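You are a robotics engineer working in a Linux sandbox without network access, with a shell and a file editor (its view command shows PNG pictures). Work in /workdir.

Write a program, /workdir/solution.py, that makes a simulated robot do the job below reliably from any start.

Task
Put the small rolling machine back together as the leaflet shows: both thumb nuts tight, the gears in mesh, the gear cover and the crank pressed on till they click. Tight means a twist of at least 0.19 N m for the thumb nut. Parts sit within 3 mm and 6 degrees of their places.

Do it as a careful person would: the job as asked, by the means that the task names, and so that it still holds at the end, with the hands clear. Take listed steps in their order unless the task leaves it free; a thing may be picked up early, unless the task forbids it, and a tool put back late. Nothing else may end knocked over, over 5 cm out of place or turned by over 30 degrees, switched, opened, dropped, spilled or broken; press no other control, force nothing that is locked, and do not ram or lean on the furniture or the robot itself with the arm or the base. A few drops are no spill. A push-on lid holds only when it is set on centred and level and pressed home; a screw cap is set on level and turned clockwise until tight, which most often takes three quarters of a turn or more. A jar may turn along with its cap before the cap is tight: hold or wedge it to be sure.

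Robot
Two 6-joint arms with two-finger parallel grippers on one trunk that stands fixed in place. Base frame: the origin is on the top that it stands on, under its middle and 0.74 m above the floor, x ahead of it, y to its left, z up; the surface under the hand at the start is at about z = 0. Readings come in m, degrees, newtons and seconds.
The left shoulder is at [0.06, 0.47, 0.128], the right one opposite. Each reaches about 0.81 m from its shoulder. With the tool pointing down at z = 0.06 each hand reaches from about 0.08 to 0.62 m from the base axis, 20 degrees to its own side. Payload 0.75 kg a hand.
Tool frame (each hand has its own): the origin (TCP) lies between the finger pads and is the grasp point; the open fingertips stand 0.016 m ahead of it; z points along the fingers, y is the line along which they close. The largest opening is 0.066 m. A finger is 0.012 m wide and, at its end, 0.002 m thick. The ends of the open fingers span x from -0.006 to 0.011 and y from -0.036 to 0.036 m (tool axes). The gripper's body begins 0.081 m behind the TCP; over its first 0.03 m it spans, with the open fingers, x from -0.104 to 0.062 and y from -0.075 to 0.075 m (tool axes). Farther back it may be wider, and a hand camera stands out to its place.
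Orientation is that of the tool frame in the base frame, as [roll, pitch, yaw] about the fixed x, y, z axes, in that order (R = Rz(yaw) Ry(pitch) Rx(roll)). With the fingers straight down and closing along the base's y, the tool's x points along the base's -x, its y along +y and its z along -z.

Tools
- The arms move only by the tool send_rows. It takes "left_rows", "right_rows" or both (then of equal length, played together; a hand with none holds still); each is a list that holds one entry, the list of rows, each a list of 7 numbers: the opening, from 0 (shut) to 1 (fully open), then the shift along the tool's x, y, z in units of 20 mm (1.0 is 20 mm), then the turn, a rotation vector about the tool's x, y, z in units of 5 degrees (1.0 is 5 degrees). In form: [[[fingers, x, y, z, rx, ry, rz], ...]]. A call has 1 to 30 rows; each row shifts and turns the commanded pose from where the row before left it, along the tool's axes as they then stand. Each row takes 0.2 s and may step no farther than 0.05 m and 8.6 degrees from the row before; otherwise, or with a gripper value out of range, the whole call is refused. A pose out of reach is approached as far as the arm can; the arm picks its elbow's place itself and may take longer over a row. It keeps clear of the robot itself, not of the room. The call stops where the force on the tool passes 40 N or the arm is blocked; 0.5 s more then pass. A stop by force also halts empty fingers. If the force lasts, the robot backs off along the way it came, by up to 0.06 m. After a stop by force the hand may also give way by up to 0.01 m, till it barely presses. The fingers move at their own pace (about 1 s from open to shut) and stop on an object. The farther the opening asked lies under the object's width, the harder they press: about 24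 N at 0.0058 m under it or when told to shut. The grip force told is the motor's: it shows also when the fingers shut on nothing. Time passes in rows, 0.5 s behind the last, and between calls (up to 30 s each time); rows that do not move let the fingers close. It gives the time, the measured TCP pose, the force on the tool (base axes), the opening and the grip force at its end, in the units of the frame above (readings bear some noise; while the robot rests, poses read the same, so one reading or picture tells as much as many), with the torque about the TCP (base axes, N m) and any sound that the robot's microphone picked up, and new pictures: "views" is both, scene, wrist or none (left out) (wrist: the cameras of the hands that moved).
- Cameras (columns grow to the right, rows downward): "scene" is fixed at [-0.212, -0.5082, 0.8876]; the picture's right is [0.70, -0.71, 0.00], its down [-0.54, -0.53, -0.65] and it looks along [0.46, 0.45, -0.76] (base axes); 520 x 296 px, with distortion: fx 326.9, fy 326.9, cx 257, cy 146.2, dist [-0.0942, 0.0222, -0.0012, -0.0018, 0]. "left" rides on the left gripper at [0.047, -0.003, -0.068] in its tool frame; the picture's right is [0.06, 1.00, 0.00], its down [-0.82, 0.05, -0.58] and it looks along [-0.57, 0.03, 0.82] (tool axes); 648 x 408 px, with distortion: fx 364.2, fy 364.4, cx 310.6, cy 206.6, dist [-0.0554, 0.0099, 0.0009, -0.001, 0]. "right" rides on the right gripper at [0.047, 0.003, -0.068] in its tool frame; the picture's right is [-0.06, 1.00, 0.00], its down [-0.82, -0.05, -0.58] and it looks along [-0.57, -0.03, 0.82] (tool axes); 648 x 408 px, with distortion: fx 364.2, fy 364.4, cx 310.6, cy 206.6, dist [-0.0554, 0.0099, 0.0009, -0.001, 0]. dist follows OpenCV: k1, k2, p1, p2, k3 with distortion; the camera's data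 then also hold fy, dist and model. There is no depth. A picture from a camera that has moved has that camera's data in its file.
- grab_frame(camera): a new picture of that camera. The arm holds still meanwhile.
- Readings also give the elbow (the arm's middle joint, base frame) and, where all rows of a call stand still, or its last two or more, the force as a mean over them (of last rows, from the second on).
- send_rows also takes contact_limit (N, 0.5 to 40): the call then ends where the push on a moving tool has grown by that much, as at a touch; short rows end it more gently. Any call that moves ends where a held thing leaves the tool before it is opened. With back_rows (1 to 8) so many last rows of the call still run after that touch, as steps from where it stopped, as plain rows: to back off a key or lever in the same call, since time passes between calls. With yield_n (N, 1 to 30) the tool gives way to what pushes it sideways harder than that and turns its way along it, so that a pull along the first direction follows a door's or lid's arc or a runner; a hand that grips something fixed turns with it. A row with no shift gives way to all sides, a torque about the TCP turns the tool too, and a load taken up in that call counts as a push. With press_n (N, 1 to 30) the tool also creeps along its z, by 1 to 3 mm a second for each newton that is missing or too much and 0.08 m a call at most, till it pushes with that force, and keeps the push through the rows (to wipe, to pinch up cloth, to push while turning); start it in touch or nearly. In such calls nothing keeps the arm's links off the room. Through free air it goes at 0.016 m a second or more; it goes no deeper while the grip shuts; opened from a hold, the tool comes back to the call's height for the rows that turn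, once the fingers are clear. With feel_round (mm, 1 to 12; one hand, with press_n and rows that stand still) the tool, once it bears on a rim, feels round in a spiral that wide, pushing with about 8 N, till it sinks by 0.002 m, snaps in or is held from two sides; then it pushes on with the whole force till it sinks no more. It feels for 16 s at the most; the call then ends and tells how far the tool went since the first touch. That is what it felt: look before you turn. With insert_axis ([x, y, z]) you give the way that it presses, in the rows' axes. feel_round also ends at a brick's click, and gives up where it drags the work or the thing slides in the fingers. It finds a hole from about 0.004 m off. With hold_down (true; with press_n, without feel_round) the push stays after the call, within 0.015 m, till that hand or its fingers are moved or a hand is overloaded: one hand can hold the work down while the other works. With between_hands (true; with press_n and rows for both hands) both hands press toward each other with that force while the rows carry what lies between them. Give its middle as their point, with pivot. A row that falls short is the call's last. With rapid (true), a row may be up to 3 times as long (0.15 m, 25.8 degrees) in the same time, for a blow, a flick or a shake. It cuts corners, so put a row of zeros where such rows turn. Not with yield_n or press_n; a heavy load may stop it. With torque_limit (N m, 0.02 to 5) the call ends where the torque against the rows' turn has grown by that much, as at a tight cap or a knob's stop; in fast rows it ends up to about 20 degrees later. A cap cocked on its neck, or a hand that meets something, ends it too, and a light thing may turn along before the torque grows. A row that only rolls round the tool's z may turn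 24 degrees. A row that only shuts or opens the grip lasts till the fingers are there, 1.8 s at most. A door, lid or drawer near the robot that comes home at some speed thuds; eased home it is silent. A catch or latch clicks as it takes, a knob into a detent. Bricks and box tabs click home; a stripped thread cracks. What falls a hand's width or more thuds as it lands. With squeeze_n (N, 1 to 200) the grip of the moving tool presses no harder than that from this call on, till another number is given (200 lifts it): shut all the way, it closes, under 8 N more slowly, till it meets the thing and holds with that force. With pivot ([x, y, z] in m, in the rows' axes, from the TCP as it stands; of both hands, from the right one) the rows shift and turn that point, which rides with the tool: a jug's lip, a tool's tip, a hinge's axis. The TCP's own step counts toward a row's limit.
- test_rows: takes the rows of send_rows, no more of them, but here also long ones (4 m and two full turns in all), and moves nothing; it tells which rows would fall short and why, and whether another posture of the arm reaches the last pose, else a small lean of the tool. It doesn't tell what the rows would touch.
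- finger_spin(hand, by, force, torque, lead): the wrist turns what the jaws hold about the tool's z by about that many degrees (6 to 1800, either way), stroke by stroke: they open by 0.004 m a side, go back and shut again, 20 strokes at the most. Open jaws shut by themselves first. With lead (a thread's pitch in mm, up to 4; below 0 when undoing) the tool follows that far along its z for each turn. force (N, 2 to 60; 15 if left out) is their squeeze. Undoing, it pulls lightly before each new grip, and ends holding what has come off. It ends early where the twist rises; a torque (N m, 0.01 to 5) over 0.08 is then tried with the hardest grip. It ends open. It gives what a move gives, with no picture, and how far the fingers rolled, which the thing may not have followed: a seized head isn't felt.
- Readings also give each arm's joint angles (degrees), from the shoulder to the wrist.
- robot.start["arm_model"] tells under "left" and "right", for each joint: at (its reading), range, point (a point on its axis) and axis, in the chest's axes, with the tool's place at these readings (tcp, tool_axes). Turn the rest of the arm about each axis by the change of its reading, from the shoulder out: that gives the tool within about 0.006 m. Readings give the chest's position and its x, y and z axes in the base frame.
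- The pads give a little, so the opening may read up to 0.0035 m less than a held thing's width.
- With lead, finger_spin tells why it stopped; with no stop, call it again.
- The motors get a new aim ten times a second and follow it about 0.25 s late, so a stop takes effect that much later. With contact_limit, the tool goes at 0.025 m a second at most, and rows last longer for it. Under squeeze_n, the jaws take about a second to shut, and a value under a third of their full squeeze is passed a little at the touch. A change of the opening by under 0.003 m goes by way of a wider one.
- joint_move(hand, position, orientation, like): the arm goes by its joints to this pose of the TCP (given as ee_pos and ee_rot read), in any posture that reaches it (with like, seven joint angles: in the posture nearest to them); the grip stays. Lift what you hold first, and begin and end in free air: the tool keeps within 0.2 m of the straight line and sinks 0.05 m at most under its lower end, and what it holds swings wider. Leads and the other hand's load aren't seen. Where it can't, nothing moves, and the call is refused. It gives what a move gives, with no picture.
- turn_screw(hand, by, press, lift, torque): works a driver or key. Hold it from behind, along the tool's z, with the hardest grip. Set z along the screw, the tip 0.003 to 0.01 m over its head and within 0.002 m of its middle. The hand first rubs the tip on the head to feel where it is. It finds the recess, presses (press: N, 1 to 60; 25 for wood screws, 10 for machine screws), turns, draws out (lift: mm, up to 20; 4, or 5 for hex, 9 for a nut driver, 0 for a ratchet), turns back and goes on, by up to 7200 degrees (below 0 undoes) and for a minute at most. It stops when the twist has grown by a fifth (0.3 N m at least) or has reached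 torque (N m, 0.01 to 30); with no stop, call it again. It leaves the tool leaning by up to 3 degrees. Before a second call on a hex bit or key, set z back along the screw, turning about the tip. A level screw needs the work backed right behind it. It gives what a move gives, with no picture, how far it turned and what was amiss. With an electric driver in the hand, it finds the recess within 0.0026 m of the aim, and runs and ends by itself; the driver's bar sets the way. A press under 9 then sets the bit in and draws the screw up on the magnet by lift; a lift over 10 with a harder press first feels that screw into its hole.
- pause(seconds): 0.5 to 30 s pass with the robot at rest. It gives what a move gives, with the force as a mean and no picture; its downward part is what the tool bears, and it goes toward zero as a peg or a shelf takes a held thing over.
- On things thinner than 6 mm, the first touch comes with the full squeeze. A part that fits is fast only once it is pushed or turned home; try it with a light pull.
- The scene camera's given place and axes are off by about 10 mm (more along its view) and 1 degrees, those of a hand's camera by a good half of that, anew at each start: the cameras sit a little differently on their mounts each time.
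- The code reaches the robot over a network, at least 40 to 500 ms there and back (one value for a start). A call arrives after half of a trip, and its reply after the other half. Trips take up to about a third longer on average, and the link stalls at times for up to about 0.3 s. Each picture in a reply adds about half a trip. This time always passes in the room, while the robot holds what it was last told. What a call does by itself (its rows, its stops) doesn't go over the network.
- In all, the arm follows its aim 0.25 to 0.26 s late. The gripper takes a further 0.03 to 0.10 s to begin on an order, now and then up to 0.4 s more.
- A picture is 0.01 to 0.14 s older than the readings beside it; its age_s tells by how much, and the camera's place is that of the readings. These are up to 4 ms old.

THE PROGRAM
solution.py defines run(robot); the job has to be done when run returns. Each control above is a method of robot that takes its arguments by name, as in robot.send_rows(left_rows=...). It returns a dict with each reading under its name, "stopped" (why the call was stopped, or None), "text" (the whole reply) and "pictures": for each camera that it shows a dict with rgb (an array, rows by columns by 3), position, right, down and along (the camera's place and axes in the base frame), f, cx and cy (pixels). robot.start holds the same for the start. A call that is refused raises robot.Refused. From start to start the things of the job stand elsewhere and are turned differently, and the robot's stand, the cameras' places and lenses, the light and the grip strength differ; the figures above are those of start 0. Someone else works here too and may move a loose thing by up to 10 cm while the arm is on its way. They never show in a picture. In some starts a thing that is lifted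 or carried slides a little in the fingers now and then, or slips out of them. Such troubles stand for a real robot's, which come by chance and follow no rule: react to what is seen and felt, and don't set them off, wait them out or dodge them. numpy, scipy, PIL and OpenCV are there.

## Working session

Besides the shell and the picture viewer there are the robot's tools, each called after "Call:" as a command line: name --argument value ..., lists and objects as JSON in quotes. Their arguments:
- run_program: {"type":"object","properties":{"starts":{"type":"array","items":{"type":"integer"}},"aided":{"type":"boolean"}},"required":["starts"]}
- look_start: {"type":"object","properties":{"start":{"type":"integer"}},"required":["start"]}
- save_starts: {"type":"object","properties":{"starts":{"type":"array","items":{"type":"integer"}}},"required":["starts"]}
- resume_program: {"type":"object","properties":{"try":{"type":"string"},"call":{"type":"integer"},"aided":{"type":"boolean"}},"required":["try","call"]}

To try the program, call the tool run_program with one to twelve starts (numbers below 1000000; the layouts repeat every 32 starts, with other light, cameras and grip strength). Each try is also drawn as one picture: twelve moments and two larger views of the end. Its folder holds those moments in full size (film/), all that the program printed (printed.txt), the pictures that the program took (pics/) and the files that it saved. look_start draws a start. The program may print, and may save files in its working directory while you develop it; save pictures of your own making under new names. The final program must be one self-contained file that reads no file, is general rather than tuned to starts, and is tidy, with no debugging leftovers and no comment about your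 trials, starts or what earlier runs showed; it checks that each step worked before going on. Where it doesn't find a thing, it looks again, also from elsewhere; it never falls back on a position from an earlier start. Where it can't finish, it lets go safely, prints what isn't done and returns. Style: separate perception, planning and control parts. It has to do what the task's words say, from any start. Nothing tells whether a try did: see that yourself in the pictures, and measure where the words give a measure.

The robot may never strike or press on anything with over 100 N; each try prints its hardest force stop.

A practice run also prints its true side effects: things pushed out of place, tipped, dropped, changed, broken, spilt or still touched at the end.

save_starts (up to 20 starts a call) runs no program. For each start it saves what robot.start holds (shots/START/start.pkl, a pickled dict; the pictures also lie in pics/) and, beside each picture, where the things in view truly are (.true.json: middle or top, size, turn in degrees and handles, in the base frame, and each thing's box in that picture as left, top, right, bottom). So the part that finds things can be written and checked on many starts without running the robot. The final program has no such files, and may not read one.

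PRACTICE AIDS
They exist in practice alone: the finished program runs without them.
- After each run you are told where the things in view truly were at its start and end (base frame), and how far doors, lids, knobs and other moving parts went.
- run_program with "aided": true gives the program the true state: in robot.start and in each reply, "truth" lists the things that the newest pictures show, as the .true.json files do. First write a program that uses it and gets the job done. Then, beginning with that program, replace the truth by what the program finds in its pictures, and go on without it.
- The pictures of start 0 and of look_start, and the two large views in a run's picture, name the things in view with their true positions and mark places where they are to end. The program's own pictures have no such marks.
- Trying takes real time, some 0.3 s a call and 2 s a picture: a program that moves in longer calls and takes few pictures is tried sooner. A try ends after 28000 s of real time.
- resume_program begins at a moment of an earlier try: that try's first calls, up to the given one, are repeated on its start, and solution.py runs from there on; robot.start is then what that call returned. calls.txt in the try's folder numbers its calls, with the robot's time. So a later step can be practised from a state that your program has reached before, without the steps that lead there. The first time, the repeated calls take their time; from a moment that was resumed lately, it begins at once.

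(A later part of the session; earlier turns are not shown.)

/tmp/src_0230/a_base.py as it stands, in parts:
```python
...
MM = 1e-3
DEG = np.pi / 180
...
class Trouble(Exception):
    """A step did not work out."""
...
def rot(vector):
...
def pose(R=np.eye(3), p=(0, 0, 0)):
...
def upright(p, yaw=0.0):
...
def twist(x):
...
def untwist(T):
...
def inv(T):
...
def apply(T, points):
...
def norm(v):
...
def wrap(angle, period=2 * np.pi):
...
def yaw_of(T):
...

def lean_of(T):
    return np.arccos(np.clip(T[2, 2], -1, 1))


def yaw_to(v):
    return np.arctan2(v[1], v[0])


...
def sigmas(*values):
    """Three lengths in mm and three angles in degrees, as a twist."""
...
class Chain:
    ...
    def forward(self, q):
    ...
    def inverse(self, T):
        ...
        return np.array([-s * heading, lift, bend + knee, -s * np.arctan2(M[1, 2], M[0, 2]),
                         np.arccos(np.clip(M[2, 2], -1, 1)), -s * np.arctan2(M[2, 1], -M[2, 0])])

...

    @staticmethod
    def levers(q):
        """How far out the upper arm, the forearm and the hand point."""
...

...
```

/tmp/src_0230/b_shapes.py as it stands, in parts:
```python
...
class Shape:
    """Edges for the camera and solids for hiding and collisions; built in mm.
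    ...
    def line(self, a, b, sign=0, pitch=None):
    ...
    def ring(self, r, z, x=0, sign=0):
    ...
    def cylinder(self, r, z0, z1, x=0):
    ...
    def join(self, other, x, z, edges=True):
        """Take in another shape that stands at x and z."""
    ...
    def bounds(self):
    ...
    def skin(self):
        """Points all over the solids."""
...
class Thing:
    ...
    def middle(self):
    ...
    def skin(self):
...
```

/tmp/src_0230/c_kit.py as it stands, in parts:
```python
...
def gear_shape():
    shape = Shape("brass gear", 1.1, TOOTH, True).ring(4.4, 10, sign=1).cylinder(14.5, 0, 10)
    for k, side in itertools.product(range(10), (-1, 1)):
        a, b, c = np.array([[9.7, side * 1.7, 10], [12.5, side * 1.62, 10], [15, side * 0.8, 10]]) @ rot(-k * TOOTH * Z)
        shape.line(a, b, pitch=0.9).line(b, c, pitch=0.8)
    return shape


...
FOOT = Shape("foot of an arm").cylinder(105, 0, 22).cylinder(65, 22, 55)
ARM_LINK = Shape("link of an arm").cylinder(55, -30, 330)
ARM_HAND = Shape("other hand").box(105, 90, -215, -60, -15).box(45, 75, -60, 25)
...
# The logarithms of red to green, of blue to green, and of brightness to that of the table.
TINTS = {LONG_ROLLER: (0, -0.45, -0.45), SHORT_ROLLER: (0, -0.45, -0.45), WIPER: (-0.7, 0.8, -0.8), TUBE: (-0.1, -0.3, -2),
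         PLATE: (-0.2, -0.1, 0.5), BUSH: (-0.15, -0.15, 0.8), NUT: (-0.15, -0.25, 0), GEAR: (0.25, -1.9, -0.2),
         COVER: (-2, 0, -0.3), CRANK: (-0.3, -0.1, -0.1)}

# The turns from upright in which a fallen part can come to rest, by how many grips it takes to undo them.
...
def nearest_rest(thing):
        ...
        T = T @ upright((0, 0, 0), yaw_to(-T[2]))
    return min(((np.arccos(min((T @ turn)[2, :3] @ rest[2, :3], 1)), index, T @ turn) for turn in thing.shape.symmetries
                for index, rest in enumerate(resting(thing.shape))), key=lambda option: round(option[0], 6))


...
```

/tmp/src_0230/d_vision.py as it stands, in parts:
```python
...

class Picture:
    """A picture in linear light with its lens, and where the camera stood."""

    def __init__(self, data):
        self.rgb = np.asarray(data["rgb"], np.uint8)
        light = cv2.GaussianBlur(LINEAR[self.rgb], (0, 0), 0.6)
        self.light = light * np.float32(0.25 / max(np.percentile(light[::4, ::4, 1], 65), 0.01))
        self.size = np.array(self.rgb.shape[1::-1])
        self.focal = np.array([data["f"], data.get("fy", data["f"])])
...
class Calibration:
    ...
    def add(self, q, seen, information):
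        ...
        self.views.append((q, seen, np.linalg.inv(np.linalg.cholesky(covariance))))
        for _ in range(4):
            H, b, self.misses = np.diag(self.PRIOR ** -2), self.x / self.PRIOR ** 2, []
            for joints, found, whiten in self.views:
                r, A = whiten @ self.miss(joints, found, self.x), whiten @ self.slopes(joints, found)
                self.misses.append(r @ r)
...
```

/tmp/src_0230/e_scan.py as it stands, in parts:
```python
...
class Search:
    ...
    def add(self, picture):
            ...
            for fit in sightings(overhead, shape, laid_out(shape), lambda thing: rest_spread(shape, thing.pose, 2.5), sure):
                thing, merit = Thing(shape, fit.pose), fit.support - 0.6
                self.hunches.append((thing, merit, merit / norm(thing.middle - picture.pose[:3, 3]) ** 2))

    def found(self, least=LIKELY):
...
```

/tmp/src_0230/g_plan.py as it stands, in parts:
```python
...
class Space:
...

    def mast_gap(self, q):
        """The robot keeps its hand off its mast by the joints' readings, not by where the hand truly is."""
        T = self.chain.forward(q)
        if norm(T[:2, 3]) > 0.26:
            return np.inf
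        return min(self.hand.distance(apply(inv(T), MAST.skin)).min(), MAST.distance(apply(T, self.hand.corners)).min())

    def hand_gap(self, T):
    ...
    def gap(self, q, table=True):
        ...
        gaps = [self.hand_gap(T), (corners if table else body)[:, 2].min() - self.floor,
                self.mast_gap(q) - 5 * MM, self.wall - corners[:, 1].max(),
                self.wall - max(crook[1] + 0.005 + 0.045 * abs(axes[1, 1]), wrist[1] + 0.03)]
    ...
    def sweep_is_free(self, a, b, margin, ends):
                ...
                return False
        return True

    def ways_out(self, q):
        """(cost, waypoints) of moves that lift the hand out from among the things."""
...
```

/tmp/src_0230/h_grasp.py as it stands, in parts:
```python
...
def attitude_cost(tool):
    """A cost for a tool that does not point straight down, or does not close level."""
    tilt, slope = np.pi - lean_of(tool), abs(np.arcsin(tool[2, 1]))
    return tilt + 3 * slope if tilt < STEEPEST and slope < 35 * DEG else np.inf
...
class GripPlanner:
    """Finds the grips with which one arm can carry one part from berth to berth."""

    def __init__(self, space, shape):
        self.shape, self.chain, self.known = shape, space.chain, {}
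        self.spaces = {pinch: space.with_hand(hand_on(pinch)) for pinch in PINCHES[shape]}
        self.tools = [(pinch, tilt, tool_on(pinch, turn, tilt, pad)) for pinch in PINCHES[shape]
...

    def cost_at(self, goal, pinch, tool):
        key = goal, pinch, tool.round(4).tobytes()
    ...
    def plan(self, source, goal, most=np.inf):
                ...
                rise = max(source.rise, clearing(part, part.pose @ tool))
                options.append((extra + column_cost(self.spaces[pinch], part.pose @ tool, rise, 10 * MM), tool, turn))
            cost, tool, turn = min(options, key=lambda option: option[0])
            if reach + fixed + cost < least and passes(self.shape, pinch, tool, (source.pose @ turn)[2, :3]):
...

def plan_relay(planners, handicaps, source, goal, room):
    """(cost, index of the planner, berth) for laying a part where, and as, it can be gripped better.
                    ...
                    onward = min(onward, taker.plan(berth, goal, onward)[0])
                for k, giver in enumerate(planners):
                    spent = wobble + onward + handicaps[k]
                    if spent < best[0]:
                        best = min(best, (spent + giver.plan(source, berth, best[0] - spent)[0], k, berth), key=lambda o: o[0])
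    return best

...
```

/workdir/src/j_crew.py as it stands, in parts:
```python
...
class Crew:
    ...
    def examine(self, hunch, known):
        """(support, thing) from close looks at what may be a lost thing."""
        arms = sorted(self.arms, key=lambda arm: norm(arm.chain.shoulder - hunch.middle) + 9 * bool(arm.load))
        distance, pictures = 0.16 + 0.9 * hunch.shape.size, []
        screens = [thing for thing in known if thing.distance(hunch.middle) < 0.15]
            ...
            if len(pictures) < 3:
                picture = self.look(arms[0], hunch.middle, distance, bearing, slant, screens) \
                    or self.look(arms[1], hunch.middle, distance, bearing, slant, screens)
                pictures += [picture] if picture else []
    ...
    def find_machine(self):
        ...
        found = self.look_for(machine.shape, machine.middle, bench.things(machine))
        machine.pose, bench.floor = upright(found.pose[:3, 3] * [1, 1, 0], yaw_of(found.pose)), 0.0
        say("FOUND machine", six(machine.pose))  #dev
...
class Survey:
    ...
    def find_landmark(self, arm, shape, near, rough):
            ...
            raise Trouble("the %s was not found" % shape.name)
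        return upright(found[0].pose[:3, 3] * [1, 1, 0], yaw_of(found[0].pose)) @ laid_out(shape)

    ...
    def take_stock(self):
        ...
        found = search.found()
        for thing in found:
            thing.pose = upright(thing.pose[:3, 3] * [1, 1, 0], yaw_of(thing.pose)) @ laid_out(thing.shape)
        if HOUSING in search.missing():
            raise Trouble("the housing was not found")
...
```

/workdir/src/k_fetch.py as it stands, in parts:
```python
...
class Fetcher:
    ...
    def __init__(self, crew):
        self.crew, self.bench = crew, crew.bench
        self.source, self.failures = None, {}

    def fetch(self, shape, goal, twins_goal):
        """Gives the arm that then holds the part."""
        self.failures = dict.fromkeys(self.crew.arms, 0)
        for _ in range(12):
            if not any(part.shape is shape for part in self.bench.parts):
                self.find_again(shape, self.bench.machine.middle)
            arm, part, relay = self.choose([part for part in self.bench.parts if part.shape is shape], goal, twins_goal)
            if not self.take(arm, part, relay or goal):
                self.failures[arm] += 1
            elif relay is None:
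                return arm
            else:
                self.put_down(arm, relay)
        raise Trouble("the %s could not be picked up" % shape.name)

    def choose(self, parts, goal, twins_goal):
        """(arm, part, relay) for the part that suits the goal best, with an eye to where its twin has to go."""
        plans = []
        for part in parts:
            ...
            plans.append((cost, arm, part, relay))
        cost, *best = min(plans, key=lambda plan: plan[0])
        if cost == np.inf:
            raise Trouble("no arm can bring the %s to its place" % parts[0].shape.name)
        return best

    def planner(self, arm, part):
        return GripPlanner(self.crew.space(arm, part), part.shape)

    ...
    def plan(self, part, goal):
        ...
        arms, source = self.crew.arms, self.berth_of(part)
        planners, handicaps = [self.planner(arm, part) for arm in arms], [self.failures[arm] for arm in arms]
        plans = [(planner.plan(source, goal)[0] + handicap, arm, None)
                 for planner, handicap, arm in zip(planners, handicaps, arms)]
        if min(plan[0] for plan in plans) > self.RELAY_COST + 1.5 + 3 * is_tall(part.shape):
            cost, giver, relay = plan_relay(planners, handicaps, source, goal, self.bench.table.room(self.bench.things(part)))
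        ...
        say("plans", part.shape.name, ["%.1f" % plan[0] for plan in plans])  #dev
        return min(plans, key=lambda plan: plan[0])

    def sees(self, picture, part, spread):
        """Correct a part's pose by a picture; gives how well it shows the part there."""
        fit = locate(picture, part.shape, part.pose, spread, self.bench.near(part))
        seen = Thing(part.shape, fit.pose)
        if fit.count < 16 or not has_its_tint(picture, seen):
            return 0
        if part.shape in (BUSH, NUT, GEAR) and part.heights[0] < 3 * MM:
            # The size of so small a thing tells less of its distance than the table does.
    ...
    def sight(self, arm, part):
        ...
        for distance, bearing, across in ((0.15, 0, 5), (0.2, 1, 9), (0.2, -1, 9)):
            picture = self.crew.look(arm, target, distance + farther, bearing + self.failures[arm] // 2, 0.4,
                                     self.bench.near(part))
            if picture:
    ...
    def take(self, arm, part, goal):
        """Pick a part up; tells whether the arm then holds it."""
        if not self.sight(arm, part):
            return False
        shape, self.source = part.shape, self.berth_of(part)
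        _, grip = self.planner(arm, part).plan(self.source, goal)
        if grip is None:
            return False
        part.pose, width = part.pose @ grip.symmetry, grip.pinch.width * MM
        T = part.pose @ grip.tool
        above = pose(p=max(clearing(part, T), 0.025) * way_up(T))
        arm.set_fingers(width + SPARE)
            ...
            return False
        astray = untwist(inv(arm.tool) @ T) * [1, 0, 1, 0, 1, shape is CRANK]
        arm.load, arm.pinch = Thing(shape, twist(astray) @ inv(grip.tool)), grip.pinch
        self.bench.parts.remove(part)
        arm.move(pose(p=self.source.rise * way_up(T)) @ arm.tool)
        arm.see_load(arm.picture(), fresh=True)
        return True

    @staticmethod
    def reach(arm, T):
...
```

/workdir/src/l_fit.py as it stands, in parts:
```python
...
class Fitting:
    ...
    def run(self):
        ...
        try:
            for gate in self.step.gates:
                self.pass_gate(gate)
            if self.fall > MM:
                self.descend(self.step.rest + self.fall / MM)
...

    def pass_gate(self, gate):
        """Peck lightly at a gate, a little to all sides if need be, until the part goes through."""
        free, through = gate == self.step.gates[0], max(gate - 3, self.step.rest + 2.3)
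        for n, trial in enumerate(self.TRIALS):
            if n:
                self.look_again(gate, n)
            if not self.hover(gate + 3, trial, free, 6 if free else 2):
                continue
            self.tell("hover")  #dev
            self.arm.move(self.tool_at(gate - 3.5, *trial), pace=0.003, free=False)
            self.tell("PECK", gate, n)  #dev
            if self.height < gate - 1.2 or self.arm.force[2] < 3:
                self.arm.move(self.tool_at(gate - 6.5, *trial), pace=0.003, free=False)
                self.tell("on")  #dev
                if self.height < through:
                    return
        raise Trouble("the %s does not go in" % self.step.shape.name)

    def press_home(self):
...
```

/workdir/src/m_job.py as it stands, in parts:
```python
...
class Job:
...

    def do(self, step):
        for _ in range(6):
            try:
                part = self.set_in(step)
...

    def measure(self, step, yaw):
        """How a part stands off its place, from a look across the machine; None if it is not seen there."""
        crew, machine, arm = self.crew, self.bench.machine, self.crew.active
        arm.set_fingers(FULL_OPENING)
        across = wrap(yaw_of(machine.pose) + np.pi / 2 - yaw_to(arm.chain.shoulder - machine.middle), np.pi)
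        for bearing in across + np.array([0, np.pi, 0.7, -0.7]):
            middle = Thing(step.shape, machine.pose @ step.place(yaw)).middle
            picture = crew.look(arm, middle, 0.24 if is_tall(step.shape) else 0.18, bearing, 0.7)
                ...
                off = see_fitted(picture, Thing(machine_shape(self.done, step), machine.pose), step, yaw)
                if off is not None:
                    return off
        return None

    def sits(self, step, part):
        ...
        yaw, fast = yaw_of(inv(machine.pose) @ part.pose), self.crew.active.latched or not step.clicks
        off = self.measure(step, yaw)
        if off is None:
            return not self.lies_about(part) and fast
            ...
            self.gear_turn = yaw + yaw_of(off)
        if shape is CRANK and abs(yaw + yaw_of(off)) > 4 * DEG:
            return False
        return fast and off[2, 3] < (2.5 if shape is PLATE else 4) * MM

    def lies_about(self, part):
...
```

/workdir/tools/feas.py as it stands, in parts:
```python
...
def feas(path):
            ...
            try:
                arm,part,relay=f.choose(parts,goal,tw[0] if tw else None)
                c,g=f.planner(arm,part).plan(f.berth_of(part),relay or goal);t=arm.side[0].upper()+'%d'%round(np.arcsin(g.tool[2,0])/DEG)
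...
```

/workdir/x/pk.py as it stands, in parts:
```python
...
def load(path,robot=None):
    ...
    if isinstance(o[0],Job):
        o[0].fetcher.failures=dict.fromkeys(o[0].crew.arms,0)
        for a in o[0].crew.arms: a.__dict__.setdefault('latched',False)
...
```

```bash
cd /workdir && cat > /tmp/t1.py <<'E'
exec(open('/workdir/tools/ld.py').read())
def new(sign,low):
    shape = Shape("brass gear", 1.1, TOOTH, True).ring(4.38, 10, sign=sign).cylinder(14.5, 0, 10)
    for k in range(10):
        half=np.array([[9.25,2.95,10],[9.56,1.7,10],[12.5,1.53,10],[14.9,.67,10]])
        P=np.vstack([half,half[::-1]*[1,-1,1]])@rot(-k*TOOTH*Z)
        for a,b in zip(P,P[1:]): shape.line(a,b,pitch=.8)
        if low: shape.line(P[3]*[1,1,0],P[4]*[1,1,0]).line(P[3],P[3]*[1,1,0],pitch=2.5).line(P[4],P[4]*[1,1,0],pitch=2.5)
    return shape
models=[GEAR,new(1,0),new(0,0),new(0,1)];R={'sees':[],'load':[]}
for d in sorted(glob.glob('/workdir/runs/04[068]*/shots.pkl')):
    S=pickle.load(open(d,'rb'));last=''
    for s in S:
        for n,g,T,sp,o in s['fits']:
            if n!='brass gear' or s['tag'] not in('sees','see_load'): continue
            p=pic(s)
            if s['tag']=='sees':
                F=[locate(p,m,g,sp) for m in models]
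                if F[0].support>.5: R['sees'].append([v for f in F for v in (f.pose[2,3]/MM,f.support)])
            elif last=='sees':
                F=[track(p,m,g,*sp) for m in models];R['load'].append([v for f in F for v in ((f.pose-g)[2,3]/MM,f.support)])
            last=s['tag']
for k,v in R.items(): v=np.array(v);print(k,len(v),'\n mean',v.mean(0),'\n sd',v.std(0),'\n min',v.min(0),'\n max',v.max(0))
E
python /tmp/t1.py | cut -c1-100
```

```text
sees 70 
 mean [-1.96  0.91 -0.63  0.93 -0.62  0.93 -0.56  0.87] 
 sd [1.54 0.09 1.41 0.08 1.42 0.08 1.3  0.07] 
 min [-5.05  0.65 -3.3   0.69 -3.3   0.68 -3.05  0.66] 
 max [0.25 1.   2.04 1.   2.04 1.   2.02 0.96]
load 33 
 mean [-0.68  0.7   0.33  0.74  0.43  0.78  0.67  0.75] 
 sd [1.38 0.06 0.83 0.07 0.82 0.06 0.81 0.04] 
 min [-4.79  0.57 -1.03  0.63 -0.93  0.66 -0.74  0.65] 
 max [1.11 0.87 2.39 0.89 2.13 0.89 2.16 0.83]
```

```bash
cd /workdir && cat > /tmp/t1.py <<'E'
exec(open('/workdir/tools/ld.py').read())
import collections
R=collections.defaultdict(list)
for d in sorted(glob.glob('/workdir/runs/04[068]*/shots.pkl')):
    S=pickle.load(open(d,'rb'))
    for s in S:
        for n,g,T,sp,o in s['fits']:
            if s['tag']!='sees' or n not in SHAPES or SHAPES[n] not in TINTS: continue
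            p=pic(s);t=Thing(SHAPES[n],T)
            if not any(u['name']==n and norm(np.subtract(u['centre'],t.middle)[:2])<.015 for u in s['truth'] if 'centre' in u): continue
            inside=silhouette(p,[t])*p.free>0
            if not inside.any(): continue
            red,green,blue=np.median(p.light[inside],0)+1e-3
            R[n].append([*np.log([red/green,blue/green,green/.25]),has_its_tint(p,t)])
            if not R[n][-1][-1]: print(d[14:25],s['i'],n,np.array(R[n][-1][:3]))
for n,v in R.items():
    v=np.array(v);t=np.array(TINTS[SHAPES[n]]);print(n,len(v),'min',v.min(0)[:3],'max',v.max(0)[:3],'allowed',t-[.4,.5,1]-.4*abs(t),t+[.4,.5,1]+.4*abs(t))
E
python /tmp/t1.py | cut -c1-170 | tail -40
```

```text
048_start18 60 spacer tube [-0.68  0.08 -1.79]
048_start18 62 spacer tube [-0.66  0.1  -1.74]
048_start18 64 spacer tube [-0.66  0.12 -1.81]
048_start18 66 spacer tube [-0.67  0.06 -1.74]
048_start18 68 spacer tube [-0.69  0.06 -1.76]
048_start18 70 spacer tube [-0.66 -0.05 -1.61]
048_start18 119 thumb nut [-0.25  0.06  1.14]
048_start18 120 thumb nut [-0.25  0.14  1.11]
048_start18 122 thumb nut [-0.24  0.06  1.17]
048_start18 123 thumb nut [-0.24  0.05  1.14]
048_start18 124 thumb nut [-0.24  0.06  1.11]
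048_start18 126 thumb nut [-0.25  0.14  1.21]
048_start18 149 thumb nut [-0.24  0.06  1.15]
048_start18 150 thumb nut [-0.24  0.11  1.11]
048_start18 152 thumb nut [-0.24  0.    1.19]
048_start18 153 thumb nut [-0.25  0.15  1.15]
048_start18 154 thumb nut [-0.24  0.1   1.1 ]
048_start18 156 thumb nut [-0.25  0.14  1.2 ]
048_start18 198 crank [-0.83  0.11  0.17]
048_start18 200 crank [-0.83  0.11  0.2 ]
048_start18 201 crank [-0.9   0.12  0.16]
048_start18 202 crank [-0.88  0.08  0.02]
048_start18 204 crank [-0.83  0.1   0.19]
048_start18 205 crank [-0.88  0.12  0.15]
048_start18 206 crank [-0.87  0.07  0.02]
048_start18 207 crank [-0.82  0.13  0.05]
048_start18 213 crank [-0.87  0.07  0.1 ]
048_start18 215 crank [-0.83  0.11  0.17]
048_start24 141 crank [-1.26 -0.15 -0.41]
048_start25 88 thumb nut [-0.22 -0.02  1.1 ]
long roller 46 min [-0.43 -0.78 -0.64] max [ 0.18 -0.13 -0.16] allowed [-0.4  -1.13 -1.63] [0.4  0.23 0.73]
short roller 42 min [-0.35 -0.77 -0.69] max [ 0.22 -0.09 -0.21] allowed [-0.4  -1.13 -1.63] [0.4  0.23 0.73]
blue wiper 93 min [-1.39 -0.2  -1.79] max [-0.27  1.08  0.03] allowed [-1.38 -0.02 -2.12] [-0.02  1.62  0.52]
spacer tube 82 min [-0.7  -0.62 -2.4 ] max [ 0.08  0.12 -1.59] allowed [-0.54 -0.92 -3.8 ] [ 0.34  0.32 -0.2 ]
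side plate 37 min [-0.55 -0.18 -0.26] max [-0.08  0.13  1.29] allowed [-0.68 -0.64 -0.7 ] [0.28 0.44 1.7 ]
nylon bush 64 min [-0.51 -0.27 -0.06] max [-0.01  0.04  1.37] allowed [-0.61 -0.71 -0.52] [0.31 0.41 2.12]
thumb nut 88 min [-0.57 -0.22 -0.61] max [0.04 0.19 1.24] allowed [-0.61 -0.85 -1.  ] [0.31 0.35 1.  ]
brass gear 70 min [-0.16 -2.93 -1.16] max [ 0.5  -0.63  0.55] allowed [-0.25 -3.16 -1.28] [ 0.75 -0.64  0.88]
gear cover 34 min [-3.05 -0.11 -0.67] max [-1.35  0.19  0.16] allowed [-3.2  -0.5  -1.42] [-0.8   0.5   0.82]
crank 67 min [-1.26 -0.26 -0.69] max [-0.11  0.13  0.44] allowed [-0.82 -0.64 -1.14] [0.22 0.44 0.94]
```

```bash
cd /workdir && cat > /tmp/t1.py <<'E'
exec(open('/workdir/tools/ld.py').read())
import collections
R=collections.defaultdict(list);W=collections.defaultdict(list)
def tone(c): return np.log([c[0]/c[1],c[2]/c[1],c[1]/.25])
for d in sorted(glob.glob('/workdir/runs/04[04568]*/shots.pkl')):
    S=pickle.load(open(d,'rb'))
    for s in S[6:40:3]:
        p=pic(s);w=p.colours['wood']
        if w.sum()>5000: W[d[14:25],s['side']].append([*tone(np.median(p.light[w],0)),w.sum()/p.free.sum()])
    for s in S:
        for n,g,T,sp,o in s['fits']:
            if s['tag']!='sees' or n not in SHAPES or SHAPES[n] not in TINTS: continue
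            p=pic(s);t=Thing(SHAPES[n],T)
            if not any(u['name']==n and norm(np.subtract(u['centre'],t.middle)[:2])<.015 for u in s['truth'] if 'centre' in u): continue
            inside=silhouette(p,[t])*p.free>0
            if not inside.any(): continue
            w=p.colours['wood'];R[n].append([*(tone(np.median(p.light[inside],0)+1e-3)-tone(np.median(p.light[w],0))),w.mean()])
V=np.array([np.median(v,0) for v in W.values()]);print('wood mean',V.mean(0),'sd',V.std(0),'min',V.min(0),'max',V.max(0))
print([(k,np.median(v,0)) for k,v in W.items() if np.median(v,0)[0]<-.05 or np.median(v,0)[0]>.3 or np.median(v,0)[1]>-.7])
for n,v in R.items():
    v=np.array(v);print(n,len(v),'min',v.min(0),'med',np.median(v,0)[:3],'max',v.max(0)[:3])
E
python /tmp/t1.py | cut -c1-700 | tail -40
```

```text
wood mean [ 0.14 -0.83 -0.06  0.71] sd [0.08 0.07 0.04 0.07] min [-0.13 -0.97 -0.21  0.49] max [ 0.32 -0.66  0.02  0.82]
[(('040_start36', 'right'), array([ 0.32, -0.95, -0.11,  0.68])), (('045_start18', 'left'), array([-0.13, -0.66, -0.06,  0.7 ])), (('046_start18', 'left'), array([-0.12, -0.66, -0.03,  0.7 ])), (('048_start18', 'left'), array([-0.12, -0.68, -0.05,  0.7 ]))]
long roller 56 min [-0.37  0.09 -0.53  0.32] med [-0.19  0.43 -0.32] max [-0.05  0.69 -0.1 ]
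short roller 50 min [-0.32  0.16 -0.53  0.31] med [-0.15  0.47 -0.29] max [ 0.03  0.7  -0.03]
blue wiper 111 min [-1.46  0.7  -1.91  0.29] med [-0.79  1.33 -1.12] max [-0.45  1.92 -0.23]
spacer tube 101 min [-0.6   0.22 -2.3   0.26] med [-0.23  0.39 -1.89] max [-0.09  0.83 -1.61]
side plate 47 min [-0.41  0.68 -0.22  0.32] med [-0.38  0.73  0.68] max [-0.17  0.77  1.42]
nylon bush 86 min [-0.4   0.45 -0.07  0.4 ] med [-0.32  0.64  0.96] max [-0.05  0.78  1.4 ]
thumb nut 114 min [-0.45  0.54 -0.63  0.39] med [-0.35  0.72  0.62] max [-0.05  0.85  1.28]
brass gear 92 min [-0.07 -2.03 -1.65  0.27] med [ 0.11 -1.43 -0.36] max [0.27 0.06 0.56]
gear cover 50 min [-3.12  0.68 -0.84  0.38] med [-2.44  0.8  -0.18] max [-1.23  0.91  0.24]
crank 74 min [-1.47  0.52 -0.74  0.31] med [-0.55  0.74 -0.21] max [-0.29  0.83  0.44]
```

```bash
cd /workdir && cat > /tmp/p.py <<'E'
exec(open('tools/sub.py').read())
sub('c_kit.py','''    shape = Shape("brass gear", 1.1, TOOTH, True).ring(4.4, 10, sign=1).cylinder(14.5, 0, 10)
    for k, side in itertools.product(range(10), (-1, 1)):
        a, b, c = np.array([[9.7, side * 1.7, 10], [12.5, side * 1.62, 10], [15, side * 0.8, 10]]) @ rot(-k * TOOTH * Z)
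        shape.line(a, b, pitch=0.9).line(b, c, pitch=0.8)
    return shape
''','''    shape = Shape("brass gear", 1.1, TOOTH, True).ring(4.38, 10, sign=1).cylinder(14.5, 0, 10)
    flank = np.array([[9.25, 2.95, 10], [9.56, 1.7, 10], [12.5, 1.53, 10], [14.9, 0.67, 10]])
    for k in range(10):
        tooth = np.vstack([flank, flank[::-1] * [1, -1, 1]]) @ rot(-k * TOOTH * Z)
        for a, b in zip(tooth, tooth[1:]):
            shape.line(a, b, pitch=0.8)
    return shape
''')
sub('c_kit.py','''TINTS = {LONG_ROLLER: (0, -0.45, -0.45), SHORT_ROLLER: (0, -0.45, -0.45), WIPER: (-0.7, 0.8, -0.8), TUBE: (-0.1, -0.3, -2),
         PLATE: (-0.2, -0.1, 0.5), BUSH: (-0.15, -0.15, 0.8), NUT: (-0.15, -0.25, 0), GEAR: (0.25, -1.9, -0.2),
         COVER: (-2, 0, -0.3), CRANK: (-0.3, -0.1, -0.1)}
''','''TABLE_TINT = np.array([0.14, -0.83])
TINTS = {LONG_ROLLER: (0, -0.4, -0.4), SHORT_ROLLER: (0, -0.4, -0.4), WIPER: (-0.8, 0.5, -1.1), TUBE: (-0.2, -0.3, -2),
         PLATE: (-0.2, -0.1, 0.55), BUSH: (-0.15, -0.2, 0.7), NUT: (-0.15, -0.15, 0.35), GEAR: (0.25, -1.9, -0.6),
         COVER: (-2.1, 0, -0.3), CRANK: (-0.7, -0.1, -0.2)}
''')
sub('c_kit.py','''ARM_LINK =''','''TURRET = Shape("what a hand is kept off at its own shoulder").cylinder(106, 0, 86).cylinder(50, 86, 160)
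ARM_LINK =''')
sub('c_kit.py','np.arccos(min((T @ turn)[2, :3] @ rest[2, :3], 1))','arc((T @ turn)[2, :3] @ rest[2, :3])')
sub('a_base.py','''def lean_of(T):
    return np.arccos(np.clip(T[2, 2], -1, 1))
''','''def arc(cosine):
    return np.arccos(np.clip(cosine, -1, 1))


def lean_of(T):
    return arc(T[2, 2])
''')
sub('a_base.py','np.arccos(np.clip(M[2, 2], -1, 1))','lean_of(M)')
sub('h_grasp.py','abs(np.arcsin(tool[2, 1]))','np.pi / 2 - arc(abs(tool[2, 1]))')
sub('d_vision.py','''class Picture:
    """A picture in linear light with its lens, and where the camera stood."""

    def __init__(self, data):
        self.rgb = np.asarray(data["rgb"], np.uint8)
        light = cv2.GaussianBlur(LINEAR[self.rgb], (0, 0), 0.6)
        self.light = light * np.float32(0.25 / max(np.percentile(light[::4, ::4, 1], 65), 0.01))
''','''def balanced(light):
    """A picture with the exposure and the colour cast taken out, by the table that fills much of it."""
    colours = light[::4, ::4].reshape(-1, 3) + 1e-3
    level = max(np.percentile(colours[:, 1], 65), 0.01)
    casts, cast = np.log(colours[:, ::2] / colours[:, 1:2]) - TABLE_TINT, np.zeros(2)
    for _ in range(2):
        table = np.all(np.abs(casts - cast) < 0.35, 1) & (colours[:, 1] > 0.3 * level)
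        cast = np.median(casts[table], 0) if table.mean() > 0.15 else cast
    return light * np.float32(0.25 / level * np.exp([-cast[0], 0, -cast[1]]))


class Picture:
    """A picture in linear light with its lens, and where the camera stood."""

    def __init__(self, data):
        self.rgb = np.asarray(data["rgb"], np.uint8)
        self.light = balanced(cv2.GaussianBlur(LINEAR[self.rgb], (0, 0), 0.6))
''')
sub('e_scan.py','''                thing, merit = Thing(shape, fit.pose), fit.support - 0.6
                self.hunches.append((thing, merit, merit / norm(thing.middle - picture.pose[:3, 3]) ** 2))
''','''                thing, merit = Thing(shape, flat(fit.pose) @ laid_out(shape)), fit.support - 0.6
                if abs((fit.pose - thing.pose)[2, 3]) < 6 * MM:
                    self.hunches.append((thing, merit, merit / norm(thing.middle - picture.pose[:3, 3]) ** 2))
''')
sub('a_base.py','''def yaw_to(v):''','''def flat(T):
    """The upright pose on the table under a pose."""
    return upright(T[:3, 3] * [1, 1, 0], yaw_of(T))


def yaw_to(v):''')
sub('j_crew.py','''        for thing in found:
            thing.pose = upright(thing.pose[:3, 3] * [1, 1, 0], yaw_of(thing.pose)) @ laid_out(thing.shape)
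''','')
sub('j_crew.py','upright(found.pose[:3, 3] * [1, 1, 0], yaw_of(found.pose))','flat(found.pose)')
sub('j_crew.py','upright(found[0].pose[:3, 3] * [1, 1, 0], yaw_of(found[0].pose))','flat(found[0].pose)')
sub('g_plan.py','''    def mast_gap(self, q):
        """The robot keeps its hand off its mast by the joints' readings, not by where the hand truly is."""
        T = self.chain.forward(q)
        if norm(T[:2, 3]) > 0.26:
            return np.inf
        return min(self.hand.distance(apply(inv(T), MAST.skin)).min(), MAST.distance(apply(T, self.hand.corners)).min())
''','''    def body_gap(self, q):
        """The robot keeps its hand off its own body by the joints' readings, not by where the hand truly is."""
        T, gap = self.chain.forward(q), np.inf
        for body, foot in ((MAST, 0 * Z), (TURRET, self.chain.shoulder * [1, 1, 0])):
            if norm((T[:3, 3] - foot)[:2]) < 0.21 + body.bounds[1, 1]:
                gap = min(gap, self.hand.distance(apply(inv(T), body.skin + foot)).min(),
                          body.distance(apply(T, self.hand.corners) - foot).min())
        return gap
''')
sub('g_plan.py','self.mast_gap(q)','self.body_gap(q)')
sub('h_grasp.py','''    """Finds the grips with which one arm can carry one part from berth to berth."""

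    def __init__(self, space, shape):
        self.shape, self.chain, self.known = shape, space.chain, {}
''','''    """Finds the grips with which one arm can carry one part from berth to berth, unlike the tool poses that failed."""

    def __init__(self, space, shape, failed=()):
        self.shape, self.chain, self.failed, self.known = shape, space.chain, failed, {}
''')
sub('h_grasp.py','''    def cost_at(self''','''    def dislike(self, T):
        return sum(3 * np.exp(-norm(untwist(inv(other) @ T) / sigmas(30, 30, 30, 25, 25, 25)) ** 2) for other in self.failed)

    def cost_at(self''')
sub('h_grasp.py','''                options.append((extra + column_cost(self.spaces[pinch], part.pose @ tool, rise, 10 * MM), tool, turn))
''','''                extra += self.dislike(part.pose @ tool) + column_cost(self.spaces[pinch], part.pose @ tool, rise, 10 * MM)
                options.append((extra, tool, turn))
''')
sub('h_grasp.py','def plan_relay(planners, handicaps, source','def plan_relay(planners, source')
sub('h_grasp.py','''                for k, giver in enumerate(planners):
                    spent = wobble + onward + handicaps[k]
                    if spent < best[0]:
                        best = min(best, (spent + giver.plan(source, berth, best[0] - spent)[0], k, berth), key=lambda o: o[0])
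''','''                for k, giver in enumerate(planners):
                    if wobble + onward < best[0]:
                        cost = wobble + onward + giver.plan(source, berth, best[0] - wobble - onward)[0]
                        best = (cost, k, berth) if cost < best[0] else best
''')
sub('k_fetch.py','''        self.source, self.failures = None, {}
''','''        self.source, self.failed = None, {arm: [] for arm in crew.arms}
''')
sub('k_fetch.py','''        self.failures = dict.fromkeys(self.crew.arms, 0)
        for _ in range(12):
            if not any(part.shape is shape for part in self.bench.parts):
                self.find_again(shape, self.bench.machine.middle)
            arm, part, relay = self.choose([part for part in self.bench.parts if part.shape is shape], goal, twins_goal)
            if not self.take(arm, part, relay or goal):
                self.failures[arm] += 1
            elif relay is None:
                return arm
            else:
                self.put_down(arm, relay)
        raise Trouble("the %s could not be picked up" % shape.name)

    def choose(self, parts, goal, twins_goal):
        """(arm, part, relay) for the part that suits the goal best, with an eye to where its twin has to go."""
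''','''        doubts = 0
        for _ in range(14):
            if not any(part.shape is shape for part in self.bench.parts):
                self.find_again(shape, self.bench.machine.middle)
            parts = [part for part in self.bench.parts if part.shape is shape]
            cost, arm, part, relay = self.choose(parts, goal, twins_goal)
            if cost == np.inf:
                if doubts == 2:
                    raise Trouble("no arm can bring the %s to its place" % shape.name)
                doubts += 1
                for part in parts:
                    self.sight(self.crew.nearest(part.middle), part)
            elif self.sight(arm, part) and self.take(arm, part, relay or goal):
                if relay is None:
                    return arm
                self.put_down(arm, relay)
        raise Trouble("the %s could not be picked up" % shape.name)

    def choose(self, parts, goal, twins_goal):
        """(cost, arm, part, relay) for the part that suits the goal best, with an eye to where its twin has to go."""
''')
sub('k_fetch.py','''        cost, *best = min(plans, key=lambda plan: plan[0])
        if cost == np.inf:
            raise Trouble("no arm can bring the %s to its place" % parts[0].shape.name)
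        return best
''','''        return min(plans, key=lambda plan: plan[0])
''')
sub('k_fetch.py','GripPlanner(self.crew.space(arm, part), part.shape)','GripPlanner(self.crew.space(arm, part), part.shape, self.failed[arm])')
sub('k_fetch.py','''        planners, handicaps = [self.planner(arm, part) for arm in arms], [self.failures[arm] for arm in arms]
        plans = [(planner.plan(source, goal)[0] + handicap, arm, None)
                 for planner, handicap, arm in zip(planners, handicaps, arms)]
''','''        planners = [self.planner(arm, part) for arm in arms]
        plans = [(planner.plan(source, goal)[0], arm, None) for planner, arm in zip(planners, arms)]
''')
sub('k_fetch.py','plan_relay(planners, handicaps, source','plan_relay(planners, source')
sub('k_fetch.py','''        fit = locate(picture, part.shape, part.pose, spread, self.bench.near(part))
        seen = Thing(part.shape, fit.pose)
        if fit.count < 16 or not has_its_tint(picture, seen):
            return 0
''','''        near = self.bench.near(part)
        fit = locate(picture, part.shape, part.pose, spread, near)
        seen = Thing(part.shape, fit.pose)
        if fit.count < 16 or not is_new(seen, [twin for twin in near if twin.shape is part.shape]) \\
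                or fit.support < 0.75 and not has_its_tint(picture, seen):
            return 0
''')
sub('k_fetch.py','bearing + self.failures[arm] // 2, 0.4,\n                                     self.bench.near(part))','bearing + len(self.failed[arm]), 0.4, self.bench.near(part))')
sub('k_fetch.py','''        if not self.sight(arm, part):
            return False
        shape, self.source = part.shape, self.berth_of(part)
        _, grip = self.planner(arm, part).plan(self.source, goal)
        if grip is None:
            return False
        part.pose, width = part.pose @ grip.symmetry, grip.pinch.width * MM
        T = part.pose @ grip.tool
''','''        self.source = self.berth_of(part)
        _, grip = self.planner(arm, part).plan(self.source, goal)
        if grip is None:
            return False
        part.pose = part.pose @ grip.symmetry
        if not self.close_on(arm, part, grip):
            self.failed[arm].append(part.pose @ grip.tool)
            return False
        T = part.pose @ grip.tool
        astray = untwist(inv(arm.tool) @ T) * [1, 0, 1, 0, 1, part.shape is CRANK]
        arm.load, arm.pinch = Thing(part.shape, twist(astray) @ inv(grip.tool)), grip.pinch
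        self.bench.parts.remove(part)
        arm.move(pose(p=self.source.rise * way_up(T)) @ arm.tool)
        arm.see_load(arm.picture(), fresh=True)
        return True

    def close_on(self, arm, part, grip):
        """Go to a grip and shut the fingers; tells whether the part is between them."""
        shape, width, T = part.shape, grip.pinch.width * MM, part.pose @ grip.tool
''')
sub('k_fetch.py','''        astray = untwist(inv(arm.tool) @ T) * [1, 0, 1, 0, 1, shape is CRANK]
        arm.load, arm.pinch = Thing(shape, twist(astray) @ inv(grip.tool)), grip.pinch
        self.bench.parts.remove(part)
        arm.move(pose(p=self.source.rise * way_up(T)) @ arm.tool)
        arm.see_load(arm.picture(), fresh=True)
        return True

    @staticmethod''','''        return True

    @staticmethod''')
sub('j_crew.py','''    @staticmethod
    def parked(arm):''','''    def nearest(self, point):
        """The arm with an empty hand that is nearest to a point."""
        return min(self.arms, key=lambda arm: norm(arm.chain.shoulder - point) + 9 * bool(arm.load))

    @staticmethod
    def parked(arm):''')
sub('j_crew.py','''        arms = sorted(self.arms, key=lambda arm: norm(arm.chain.shoulder - hunch.middle) + 9 * bool(arm.load))
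        distance, pictures = 0.16''','''        arm, distance, pictures = self.nearest(hunch.middle), 0.16''')
sub('j_crew.py','self.look(arms[0], hunch','self.look(arm, hunch')
sub('j_crew.py','self.look(arms[1], hunch','self.look(self.other(arm), hunch')
sub('l_fit.py','''            for gate in self.step.gates:
                self.pass_gate(gate)
''','''            for gate, floor in zip(self.step.gates, self.step.gates[1:] + (self.step.rest,)):
                self.pass_gate(gate, floor)
''')
sub('l_fit.py','''    def pass_gate(self, gate):
        """Peck lightly at a gate, a little to all sides if need be, until the part goes through."""
        free, through = gate == self.step.gates[0], max(gate - 3, self.step.rest + 2.3)
        for n, trial in enumerate(self.TRIALS):
            if n:
                self.look_again(gate, n)
            if not self.hover(gate + 3, trial, free, 6 if free else 2):
                continue
            self.tell("hover")  #dev
            self.arm.move(self.tool_at(gate - 3.5, *trial), pace=0.003, free=False)
            self.tell("PECK", gate, n)  #dev
            if self.height < gate - 1.2 or self.arm.force[2] < 3:
                self.arm.move(self.tool_at(gate - 6.5, *trial), pace=0.003, free=False)
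                self.tell("on")  #dev
                if self.height < through:
                    return
        raise Trouble("the %s does not go in" % self.step.shape.name)
''','''    def pass_gate(self, gate, floor):
        """Peck lightly at a gate, a little to all sides if need be, until the part goes through."""
        free = gate == self.step.gates[0]
        for n, trial in enumerate(self.TRIALS):
            if n:
                self.look_again(gate, n)
            if self.hover(gate + 3, trial, free, 6 if free else 2) and self.sinks(gate, floor, trial):
                return
        raise Trouble("the %s does not go in" % self.step.shape.name)

    def sinks(self, gate, floor, trial):
        """Lower the part by stages into a gate that has free way down to a floor; tells whether it follows."""
        self.tell("hover")  #dev
        stages = [(gate - 3.5, gate - 1.2), (gate - 6.5, max(gate - 3, floor + 2.3))]
        for n, (aim, height) in enumerate(stages + [(gate - 11.5, gate - 7)] * (gate - floor > 14)):
            self.arm.move(self.tool_at(aim, *trial), pace=0.003, free=False)
            self.tell(*(("on",) if n else ("PECK", gate)))  #dev
            if self.height > height and (n or self.arm.force[2] > 3):
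                return False
        return True
''')
sub('m_job.py','''    def measure(self, step, yaw):
        """How a part stands off its place, from a look across the machine; None if it is not seen there."""
        crew, machine, arm = self.crew, self.bench.machine, self.crew.active
        arm.set_fingers(FULL_OPENING)
        across = wrap(yaw_of(machine.pose) + np.pi / 2 - yaw_to(arm.chain.shoulder - machine.middle), np.pi)
        for bearing in across + np.array([0, np.pi, 0.7, -0.7]):
''','''    def measure(self, step, yaw, is_right):
        """How a part stands off its place, from looks across the machine; None if it is not seen there.

        One look will do if it shows the part right; else the middle one of three counts.
        """
        crew, machine, arm, offs = self.crew, self.bench.machine, self.crew.active, []
        arm.set_fingers(FULL_OPENING)
        across = wrap(yaw_of(machine.pose) + np.pi / 2 - yaw_to(arm.chain.shoulder - machine.middle), np.pi)
        for bearing in across + np.array([0, np.pi, 0.7, -0.7]):
''')
sub('m_job.py','''                if off is not None:
                    return off
        return None
''','''                offs += [] if off is None else [untwist(off)]
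                if len(offs) == 3 or len(offs) == 1 and is_right(twist(offs[0])):
                    break
        return twist(np.median(offs, 0)) if offs else None
''')
sub('m_job.py','''        off = self.measure(step, yaw)
        if off is None:''','''
        def is_home(off):
            return off[2, 3] < (2.5 if shape is PLATE else 3.5) * MM and (shape is not CRANK or abs(yaw + yaw_of(off)) < 4 * DEG)

        off = self.measure(step, yaw, is_home)
        if off is None:''')
sub('m_job.py','''        if shape is CRANK and abs(yaw + yaw_of(off)) > 4 * DEG:
            return False
        return fast and off[2, 3] < (2.5 if shape is PLATE else 4) * MM
''','''        return fast and is_home(off)
''')
sub('m_job.py','''        for _ in range(4):
            off = self.measure(step, 0.0)
            if off is None or np.sign(step.x) * apply(off, WIPER.bounds.mean(0))[0] < 2 * MM:
''','''        def stands(off):
            return np.sign(step.x) * apply(off, WIPER.bounds.mean(0))[0] < 2 * MM

        for _ in range(4):
            off = self.measure(step, 0.0, stands)
            if off is None or stands(off):
''')
sub('m_job.py','''    def do(self, step):
''','''    def do(self, step):
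        self.fetcher = Fetcher(self.crew)
''')
E
python /tmp/p.py && sed -i 's/o\[0\].fetcher.failures=dict.fromkeys(o\[0\].crew.arms,0)/o[0].fetcher.failed={a:[] for a in o[0].crew.arms}/' x/pk.py && sed -i 's/arm,part,relay=f.choose(parts,goal,tw\[0\] if tw else None)/c,arm,part,relay=f.choose(parts,goal,tw[0] if tw else None)\n                if c==np.inf: raise Trouble/' tools/feas.py && python tools/build.py pk dev e10 && grep -n "failures\|handicap" src/*.py; cat tools/t_search.py | head -30; cat x/e9.py
```

```text
2953 lines
exec(open('/workdir/tools/ld.py').read())
cv2.setNumThreads(1);ims=[]
for st in map(int,sys.argv[1:]):
    S=pickle.load(open(f'runs/031_start{st}/shots.pkl','rb'));tr=truths(S)
    P=[pic(s) for s in S[4:] if s['side']=='left'];t0=time.time()
    se=Search(LOOSE,lambda sh:[shift(z=PLATE_REST*(sh is PLATE))])
    for p in P: se.add(p)
    t1=time.time();F=se.found()
    print(st,'t %.1f'%(t1-t0),'miss',[s.name for s in se.missing()],'unsure',[s.name for s in se.missing(.55)],[(f.shape.name[:7],int(min(norm(f.pose[:3,3]-Q[:3,3]) for Q in tr[f.shape.name])/MM)) for f in F])
    G=rack_guesses(P,RACKED);R=tr['long roller'][0]@shift(.06,-.035,-.009);print('   rack',six(inv(R)@G[0]),'t %.1f'%(time.time()-t1))
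    for g in G:
        th=[Thing(sh,g@pose(p=np.array(pl)*MM)) for sh,pl in RACKED]+[Thing(RACK,g)];o=[]
        for t in th[:6]:
            p=max(P,key=lambda p:p.shows(t.skin).mean()/norm(p.pose[:3,3]-t.middle)**.3);f=locate(p,t.shape,t.pose,rest_spread(t.shape,t.pose,4,1,1),[x for x in th if x is not t]);o.append(round(f.support,2))
        print('     ',o)
    tm=TableMap();t1=time.time();th=F+[Thing(RACK,G[0])]+[Thing(sh,G[0]@pose(p=np.array(pl)*MM)) for sh,pl in RACKED]
    for s in S[4:]: tm.add(pic(s),th)
    tm.clear(th);ob=tm.obstacles();print('   wall',tm.wall(),len(ob),'t %.1f'%(time.time()-t1))
    im=np.dstack([0*tm.wood,tm.bare*200,(~tm.bare)*(tm.seen>.5)*200]).astype(np.uint8)
    for q in ob[(ob[:,2]<.016)]: im[int((q[0]+.2)/.004+.5),int((q[1]+.8)/.004+.5)]=255
    ims.append(label(im[::-1,::-1],str(st)))
sheet(ims,4,'v/a.png')
def run(robot):
    crew=Crew(Tap(robot))
    try:
        Survey(crew).run();keep(crew,'survey');b=crew.bench
        T=[t for s in SHOTS for t in s['truth'] if 'centre' in t]
        e=[(p.shape.name,min([norm(true_pose(t)[:2,3]-p.pose[:2,3])/MM for t in T if t['name']==p.shape.name],default=999)) for p in b.parts+[b.machine]]
        say('RESULT',len(e),'worst %s %.0f'%max(e,key=lambda a:a[1]),'median %.0f'%np.median([a[1] for a in e]),'wall %.3f'%b.wall,'shots',len(SHOTS))
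    except Exception: say('RESULT',traceback.format_exc())
    finally: finish()
```

```bash
cd /workdir && cat > tools/t_fall.py <<'E'
# offline: can fallen parts be brought to their places? t_fall.py seed n [shape filter]
exec(open('/workdir/tools/feas.py').read().split('if __name__')[0]);cv2.setNumThreads(1)
STATES=[first(d) for d in sorted(glob.glob('/workdir/runs/04[068]*')) if first(d)]
CASES=[(k,i) for k in (0,2,4,6,7,9,11,13,14) for i in range(len(resting(STEPS[k].shape)))]
def case(seed):
    rng=np.random.default_rng(seed);k,i=CASES[seed%len(CASES)];path=STATES[rng.integers(len(STATES))]
    job,n,tr=load(path);crew=job.crew;b=job.bench;f=job.fetcher
    for a in crew.arms: a.q=crew.parked(a)
    crew.active=None;k+=int(k+1<15 and STEPS[k+1].shape.period==STEPS[k].shape.period and STEPS[k+1].gates[0]-STEPS[k].gates[0]<1 and k not in(6,13) and rng.random()<.5)
    for s in STEPS[:k+1]:
        home=[p for p in b.parts if p.shape is s.shape]
        if not home: return None
        b.parts.remove(home[0])
    job.done=k;b.machine.shape=machine_shape(k);step=STEPS[k];sh=step.shape
    if i>=len(resting(sh)): return None
    while 1:
        t=rng.random();p=(t*home[0].middle+(1-t)*b.machine.middle+rng.normal(size=3)*(.05 if is_tall(sh) else .04))*[1,1,0]
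        part=Thing(sh,upright(p,rng.uniform(-4,4))@resting(sh)[i])
        if min(o.distance(part.skin).min() for o in b.things())>.001 and b.table.room([])(part.skin[None]).min()>.003: break
    b.parts.append(part);return job,step,part,i,path
def trial(seed):
    c=case(seed)
    if c is None: return
    job,step,part,i,path=c;f=job.fetcher;b=job.bench;goal=job.goal(step);t0=time.time();o=[]
    head='%d %s %s rest%d at %s gap %.0f:'%(seed,path[14:25],step.shape.name,i,(part.middle[:2]/MM).round(),min(t.distance(part.skin).min() for t in b.things(part))/MM)
    for _ in range(5):
        cost,arm,relay=f.plan(part,goal)
        if cost==np.inf: o.append('XXX');break
        c,g=f.planner(arm,part).plan(f.berth_of(part),relay or goal);T=part.pose@g.symmetry@g.tool
        o.append('%s%.0f(%.0f)'%(arm.side[0].upper(),180-lean_of(T)/DEG,cost))
        if not relay: break
        part.pose=relay.pose;o.append('>%.0f'%(lean_of(relay.pose)/DEG))
    else: o.append('XXX loop')
    print(head,' '.join(o),'%.0fs'%(time.time()-t0),flush=True)
if __name__=='__main__':
    for s in (range(*map(int,sys.argv[1].split(':'))) if ':' in sys.argv[1] else map(int,sys.argv[1:])): trial(s)
E
(timeout 560 python tools/t_fall.py 0:25 > /tmp/f0.txt 2>&1 &  timeout 560 python tools/t_fall.py 25:50 > /tmp/f1.txt 2>&1; wait); cat /tmp/f0.txt /tmp/f1.txt | sort -k3,5 | cut -c1-150
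```

```text
2 048_start15 blue wiper rest0 at [151. 316.] gap 64: L42(2) 1s
27 040_start32 blue wiper rest0 at [105. 234.] gap 7: L24(9) >0 L0(1) 8s
28 046_start21 blue wiper rest1 at [361. 191.] gap 3: L0(8) >90 R36(5) 3s
3 048_start15 blue wiper rest1 at [115.  98.] gap 24: XXX 51s
29 048_start24 blue wiper rest2 at [259.  95.] gap 12: L30(11) >0 R9(2) 9s
4 046_start22 blue wiper rest2 at [233. 122.] gap 14: XXX 9s
16 046_start18 brass gear rest0 at [364. 148.] gap 41: L9(2) 1s
41 046_start21 brass gear rest0 at [131. -28.] gap 72: L0(1) 0s
17 046_start22 brass gear rest1 at [375.  80.] gap 7: XXX 20s
42 040_start36 brass gear rest1 at [238. -24.] gap 35: L42(3) 1s
22 046_start23 crank rest0 at [356. 155.] gap 29: L0(2) 0s
47 040_start36 crank rest0 at [283.  10.] gap 33: L18(1) 0s
23 040_start32 crank rest1 at [314. 123.] gap 60: L30(3) 0s
48 040_start40 crank rest1 at [360. 191.] gap 6: L42(8) >0 L9(1) 1s
24 040_start46 crank rest2 at [445. 131.] gap 111: L0(10) >90 L42(5) >0 L0(1) 10s
49 040_start32 crank rest2 at [313. 152.] gap 19: L48(3) 0s
18 048_start18 gear cover rest0 at [276. -89.] gap 14: L9(2) 0s
43 046_start18 gear cover rest0 at [ 262. -112.] gap 13: R0(3) >0 L0(1) 1s
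19 046_start19 gear cover rest1 at [276. -11.] gap 60: L30(3) 0s
44 046_start21 gear cover rest1 at [198.   9.] gap 15: L42(3) 1s
20 048_start18 gear cover rest2 at [340. -11.] gap 14: XXX 11s
45 048_start24 gear cover rest2 at [ 197. -233.] gap 74: R36(6) >90 R48(2) 1s
21 040_start45 gear cover rest3 at [177. -57.] gap 43: R36(8) >90 L30(3) 2s
46 046_start18 gear cover rest3 at [249. -53.] gap 56: L36(8) >90 L48(2) 2s
1 046_start16 long roller rest1 at [274. 218.] gap 12: L36(9) >90 L30(3) 3s
33 048_start18 nylon bush rest0 at [239. -16.] gap 65: L9(3) 5s
8 046_start22 nylon bush rest0 at [269. -53.] gap 15: L36(4) 13s
34 040_start36 nylon bush rest1 at [273.  15.] gap 24: L1(2) 0s
9 046_start15 nylon bush rest1 at [239. 176.] gap 14: L11(7) >61 L19(1) 14s
10 046_start23 nylon bush rest2 at [191. 111.] gap 27: L48(11) >90 L36(3) 34s
35 040_start40 nylon bush rest2 at [ 187. -232.] gap 28: R36(6) >0 L9(2) 5s
11 040_start40 nylon bush rest3 at [ 196. -132.] gap 25: R42(8) >90 L36(3) 32s
36 040_start46 nylon bush rest3 at [ 310. -101.] gap 5: R42(10) >90 L36(3) 56s
0 048_start18 short roller rest0 at [279. 191.] gap 31: L0(1) 0s
25 046_start18 short roller rest0 at [213. 122.] gap 8: L0(1) 1s
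26 048_start18 short roller rest1 at [397. 153.] gap 11: L0(7) >90 L30(3) 2s
32 048_start18 side plate rest0 at [341. -22.] gap 5: XXX 5s
7 048_start24 side plate rest0 at [393. -65.] gap 10: R9(4) 1s
30 040_start40 spacer tube rest0 at [234. 199.] gap 6: L0(1) 1s
5 046_start21 spacer tube rest0 at [299. 125.] gap 23: L30(5) 3s
31 046_start18 spacer tube rest1 at [309. 176.] gap 4: L18(6) >90 L30(3) 5s
6 046_start15 spacer tube rest1 at [196. 246.] gap 4: L30(3) 0s
12 046_start20 thumb nut rest0 at [ 193. -115.] gap 95: L9(2) 1s
37 040_start42 thumb nut rest0 at [247.  -8.] gap 1: R30(2) 3s
13 048_start18 thumb nut rest1 at [287. -40.] gap 36: L1(3) 1s
38 040_start43 thumb nut rest1 at [ 314. -108.] gap 47: L29(3) 2s
14 040_start42 thumb nut rest2 at [ 182. -164.] gap 10: XXX 45s
39 048_start25 thumb nut rest2 at [255.  52.] gap 20: L36(3) 1s
15 048_start24 thumb nut rest3 at [ 213. -138.] gap 26: R48(11) >90 L42(6) 94s
40 046_start19 thumb nut rest3 at [221. 174.] gap 35: L48(6) >90 L30(2) 7s
```

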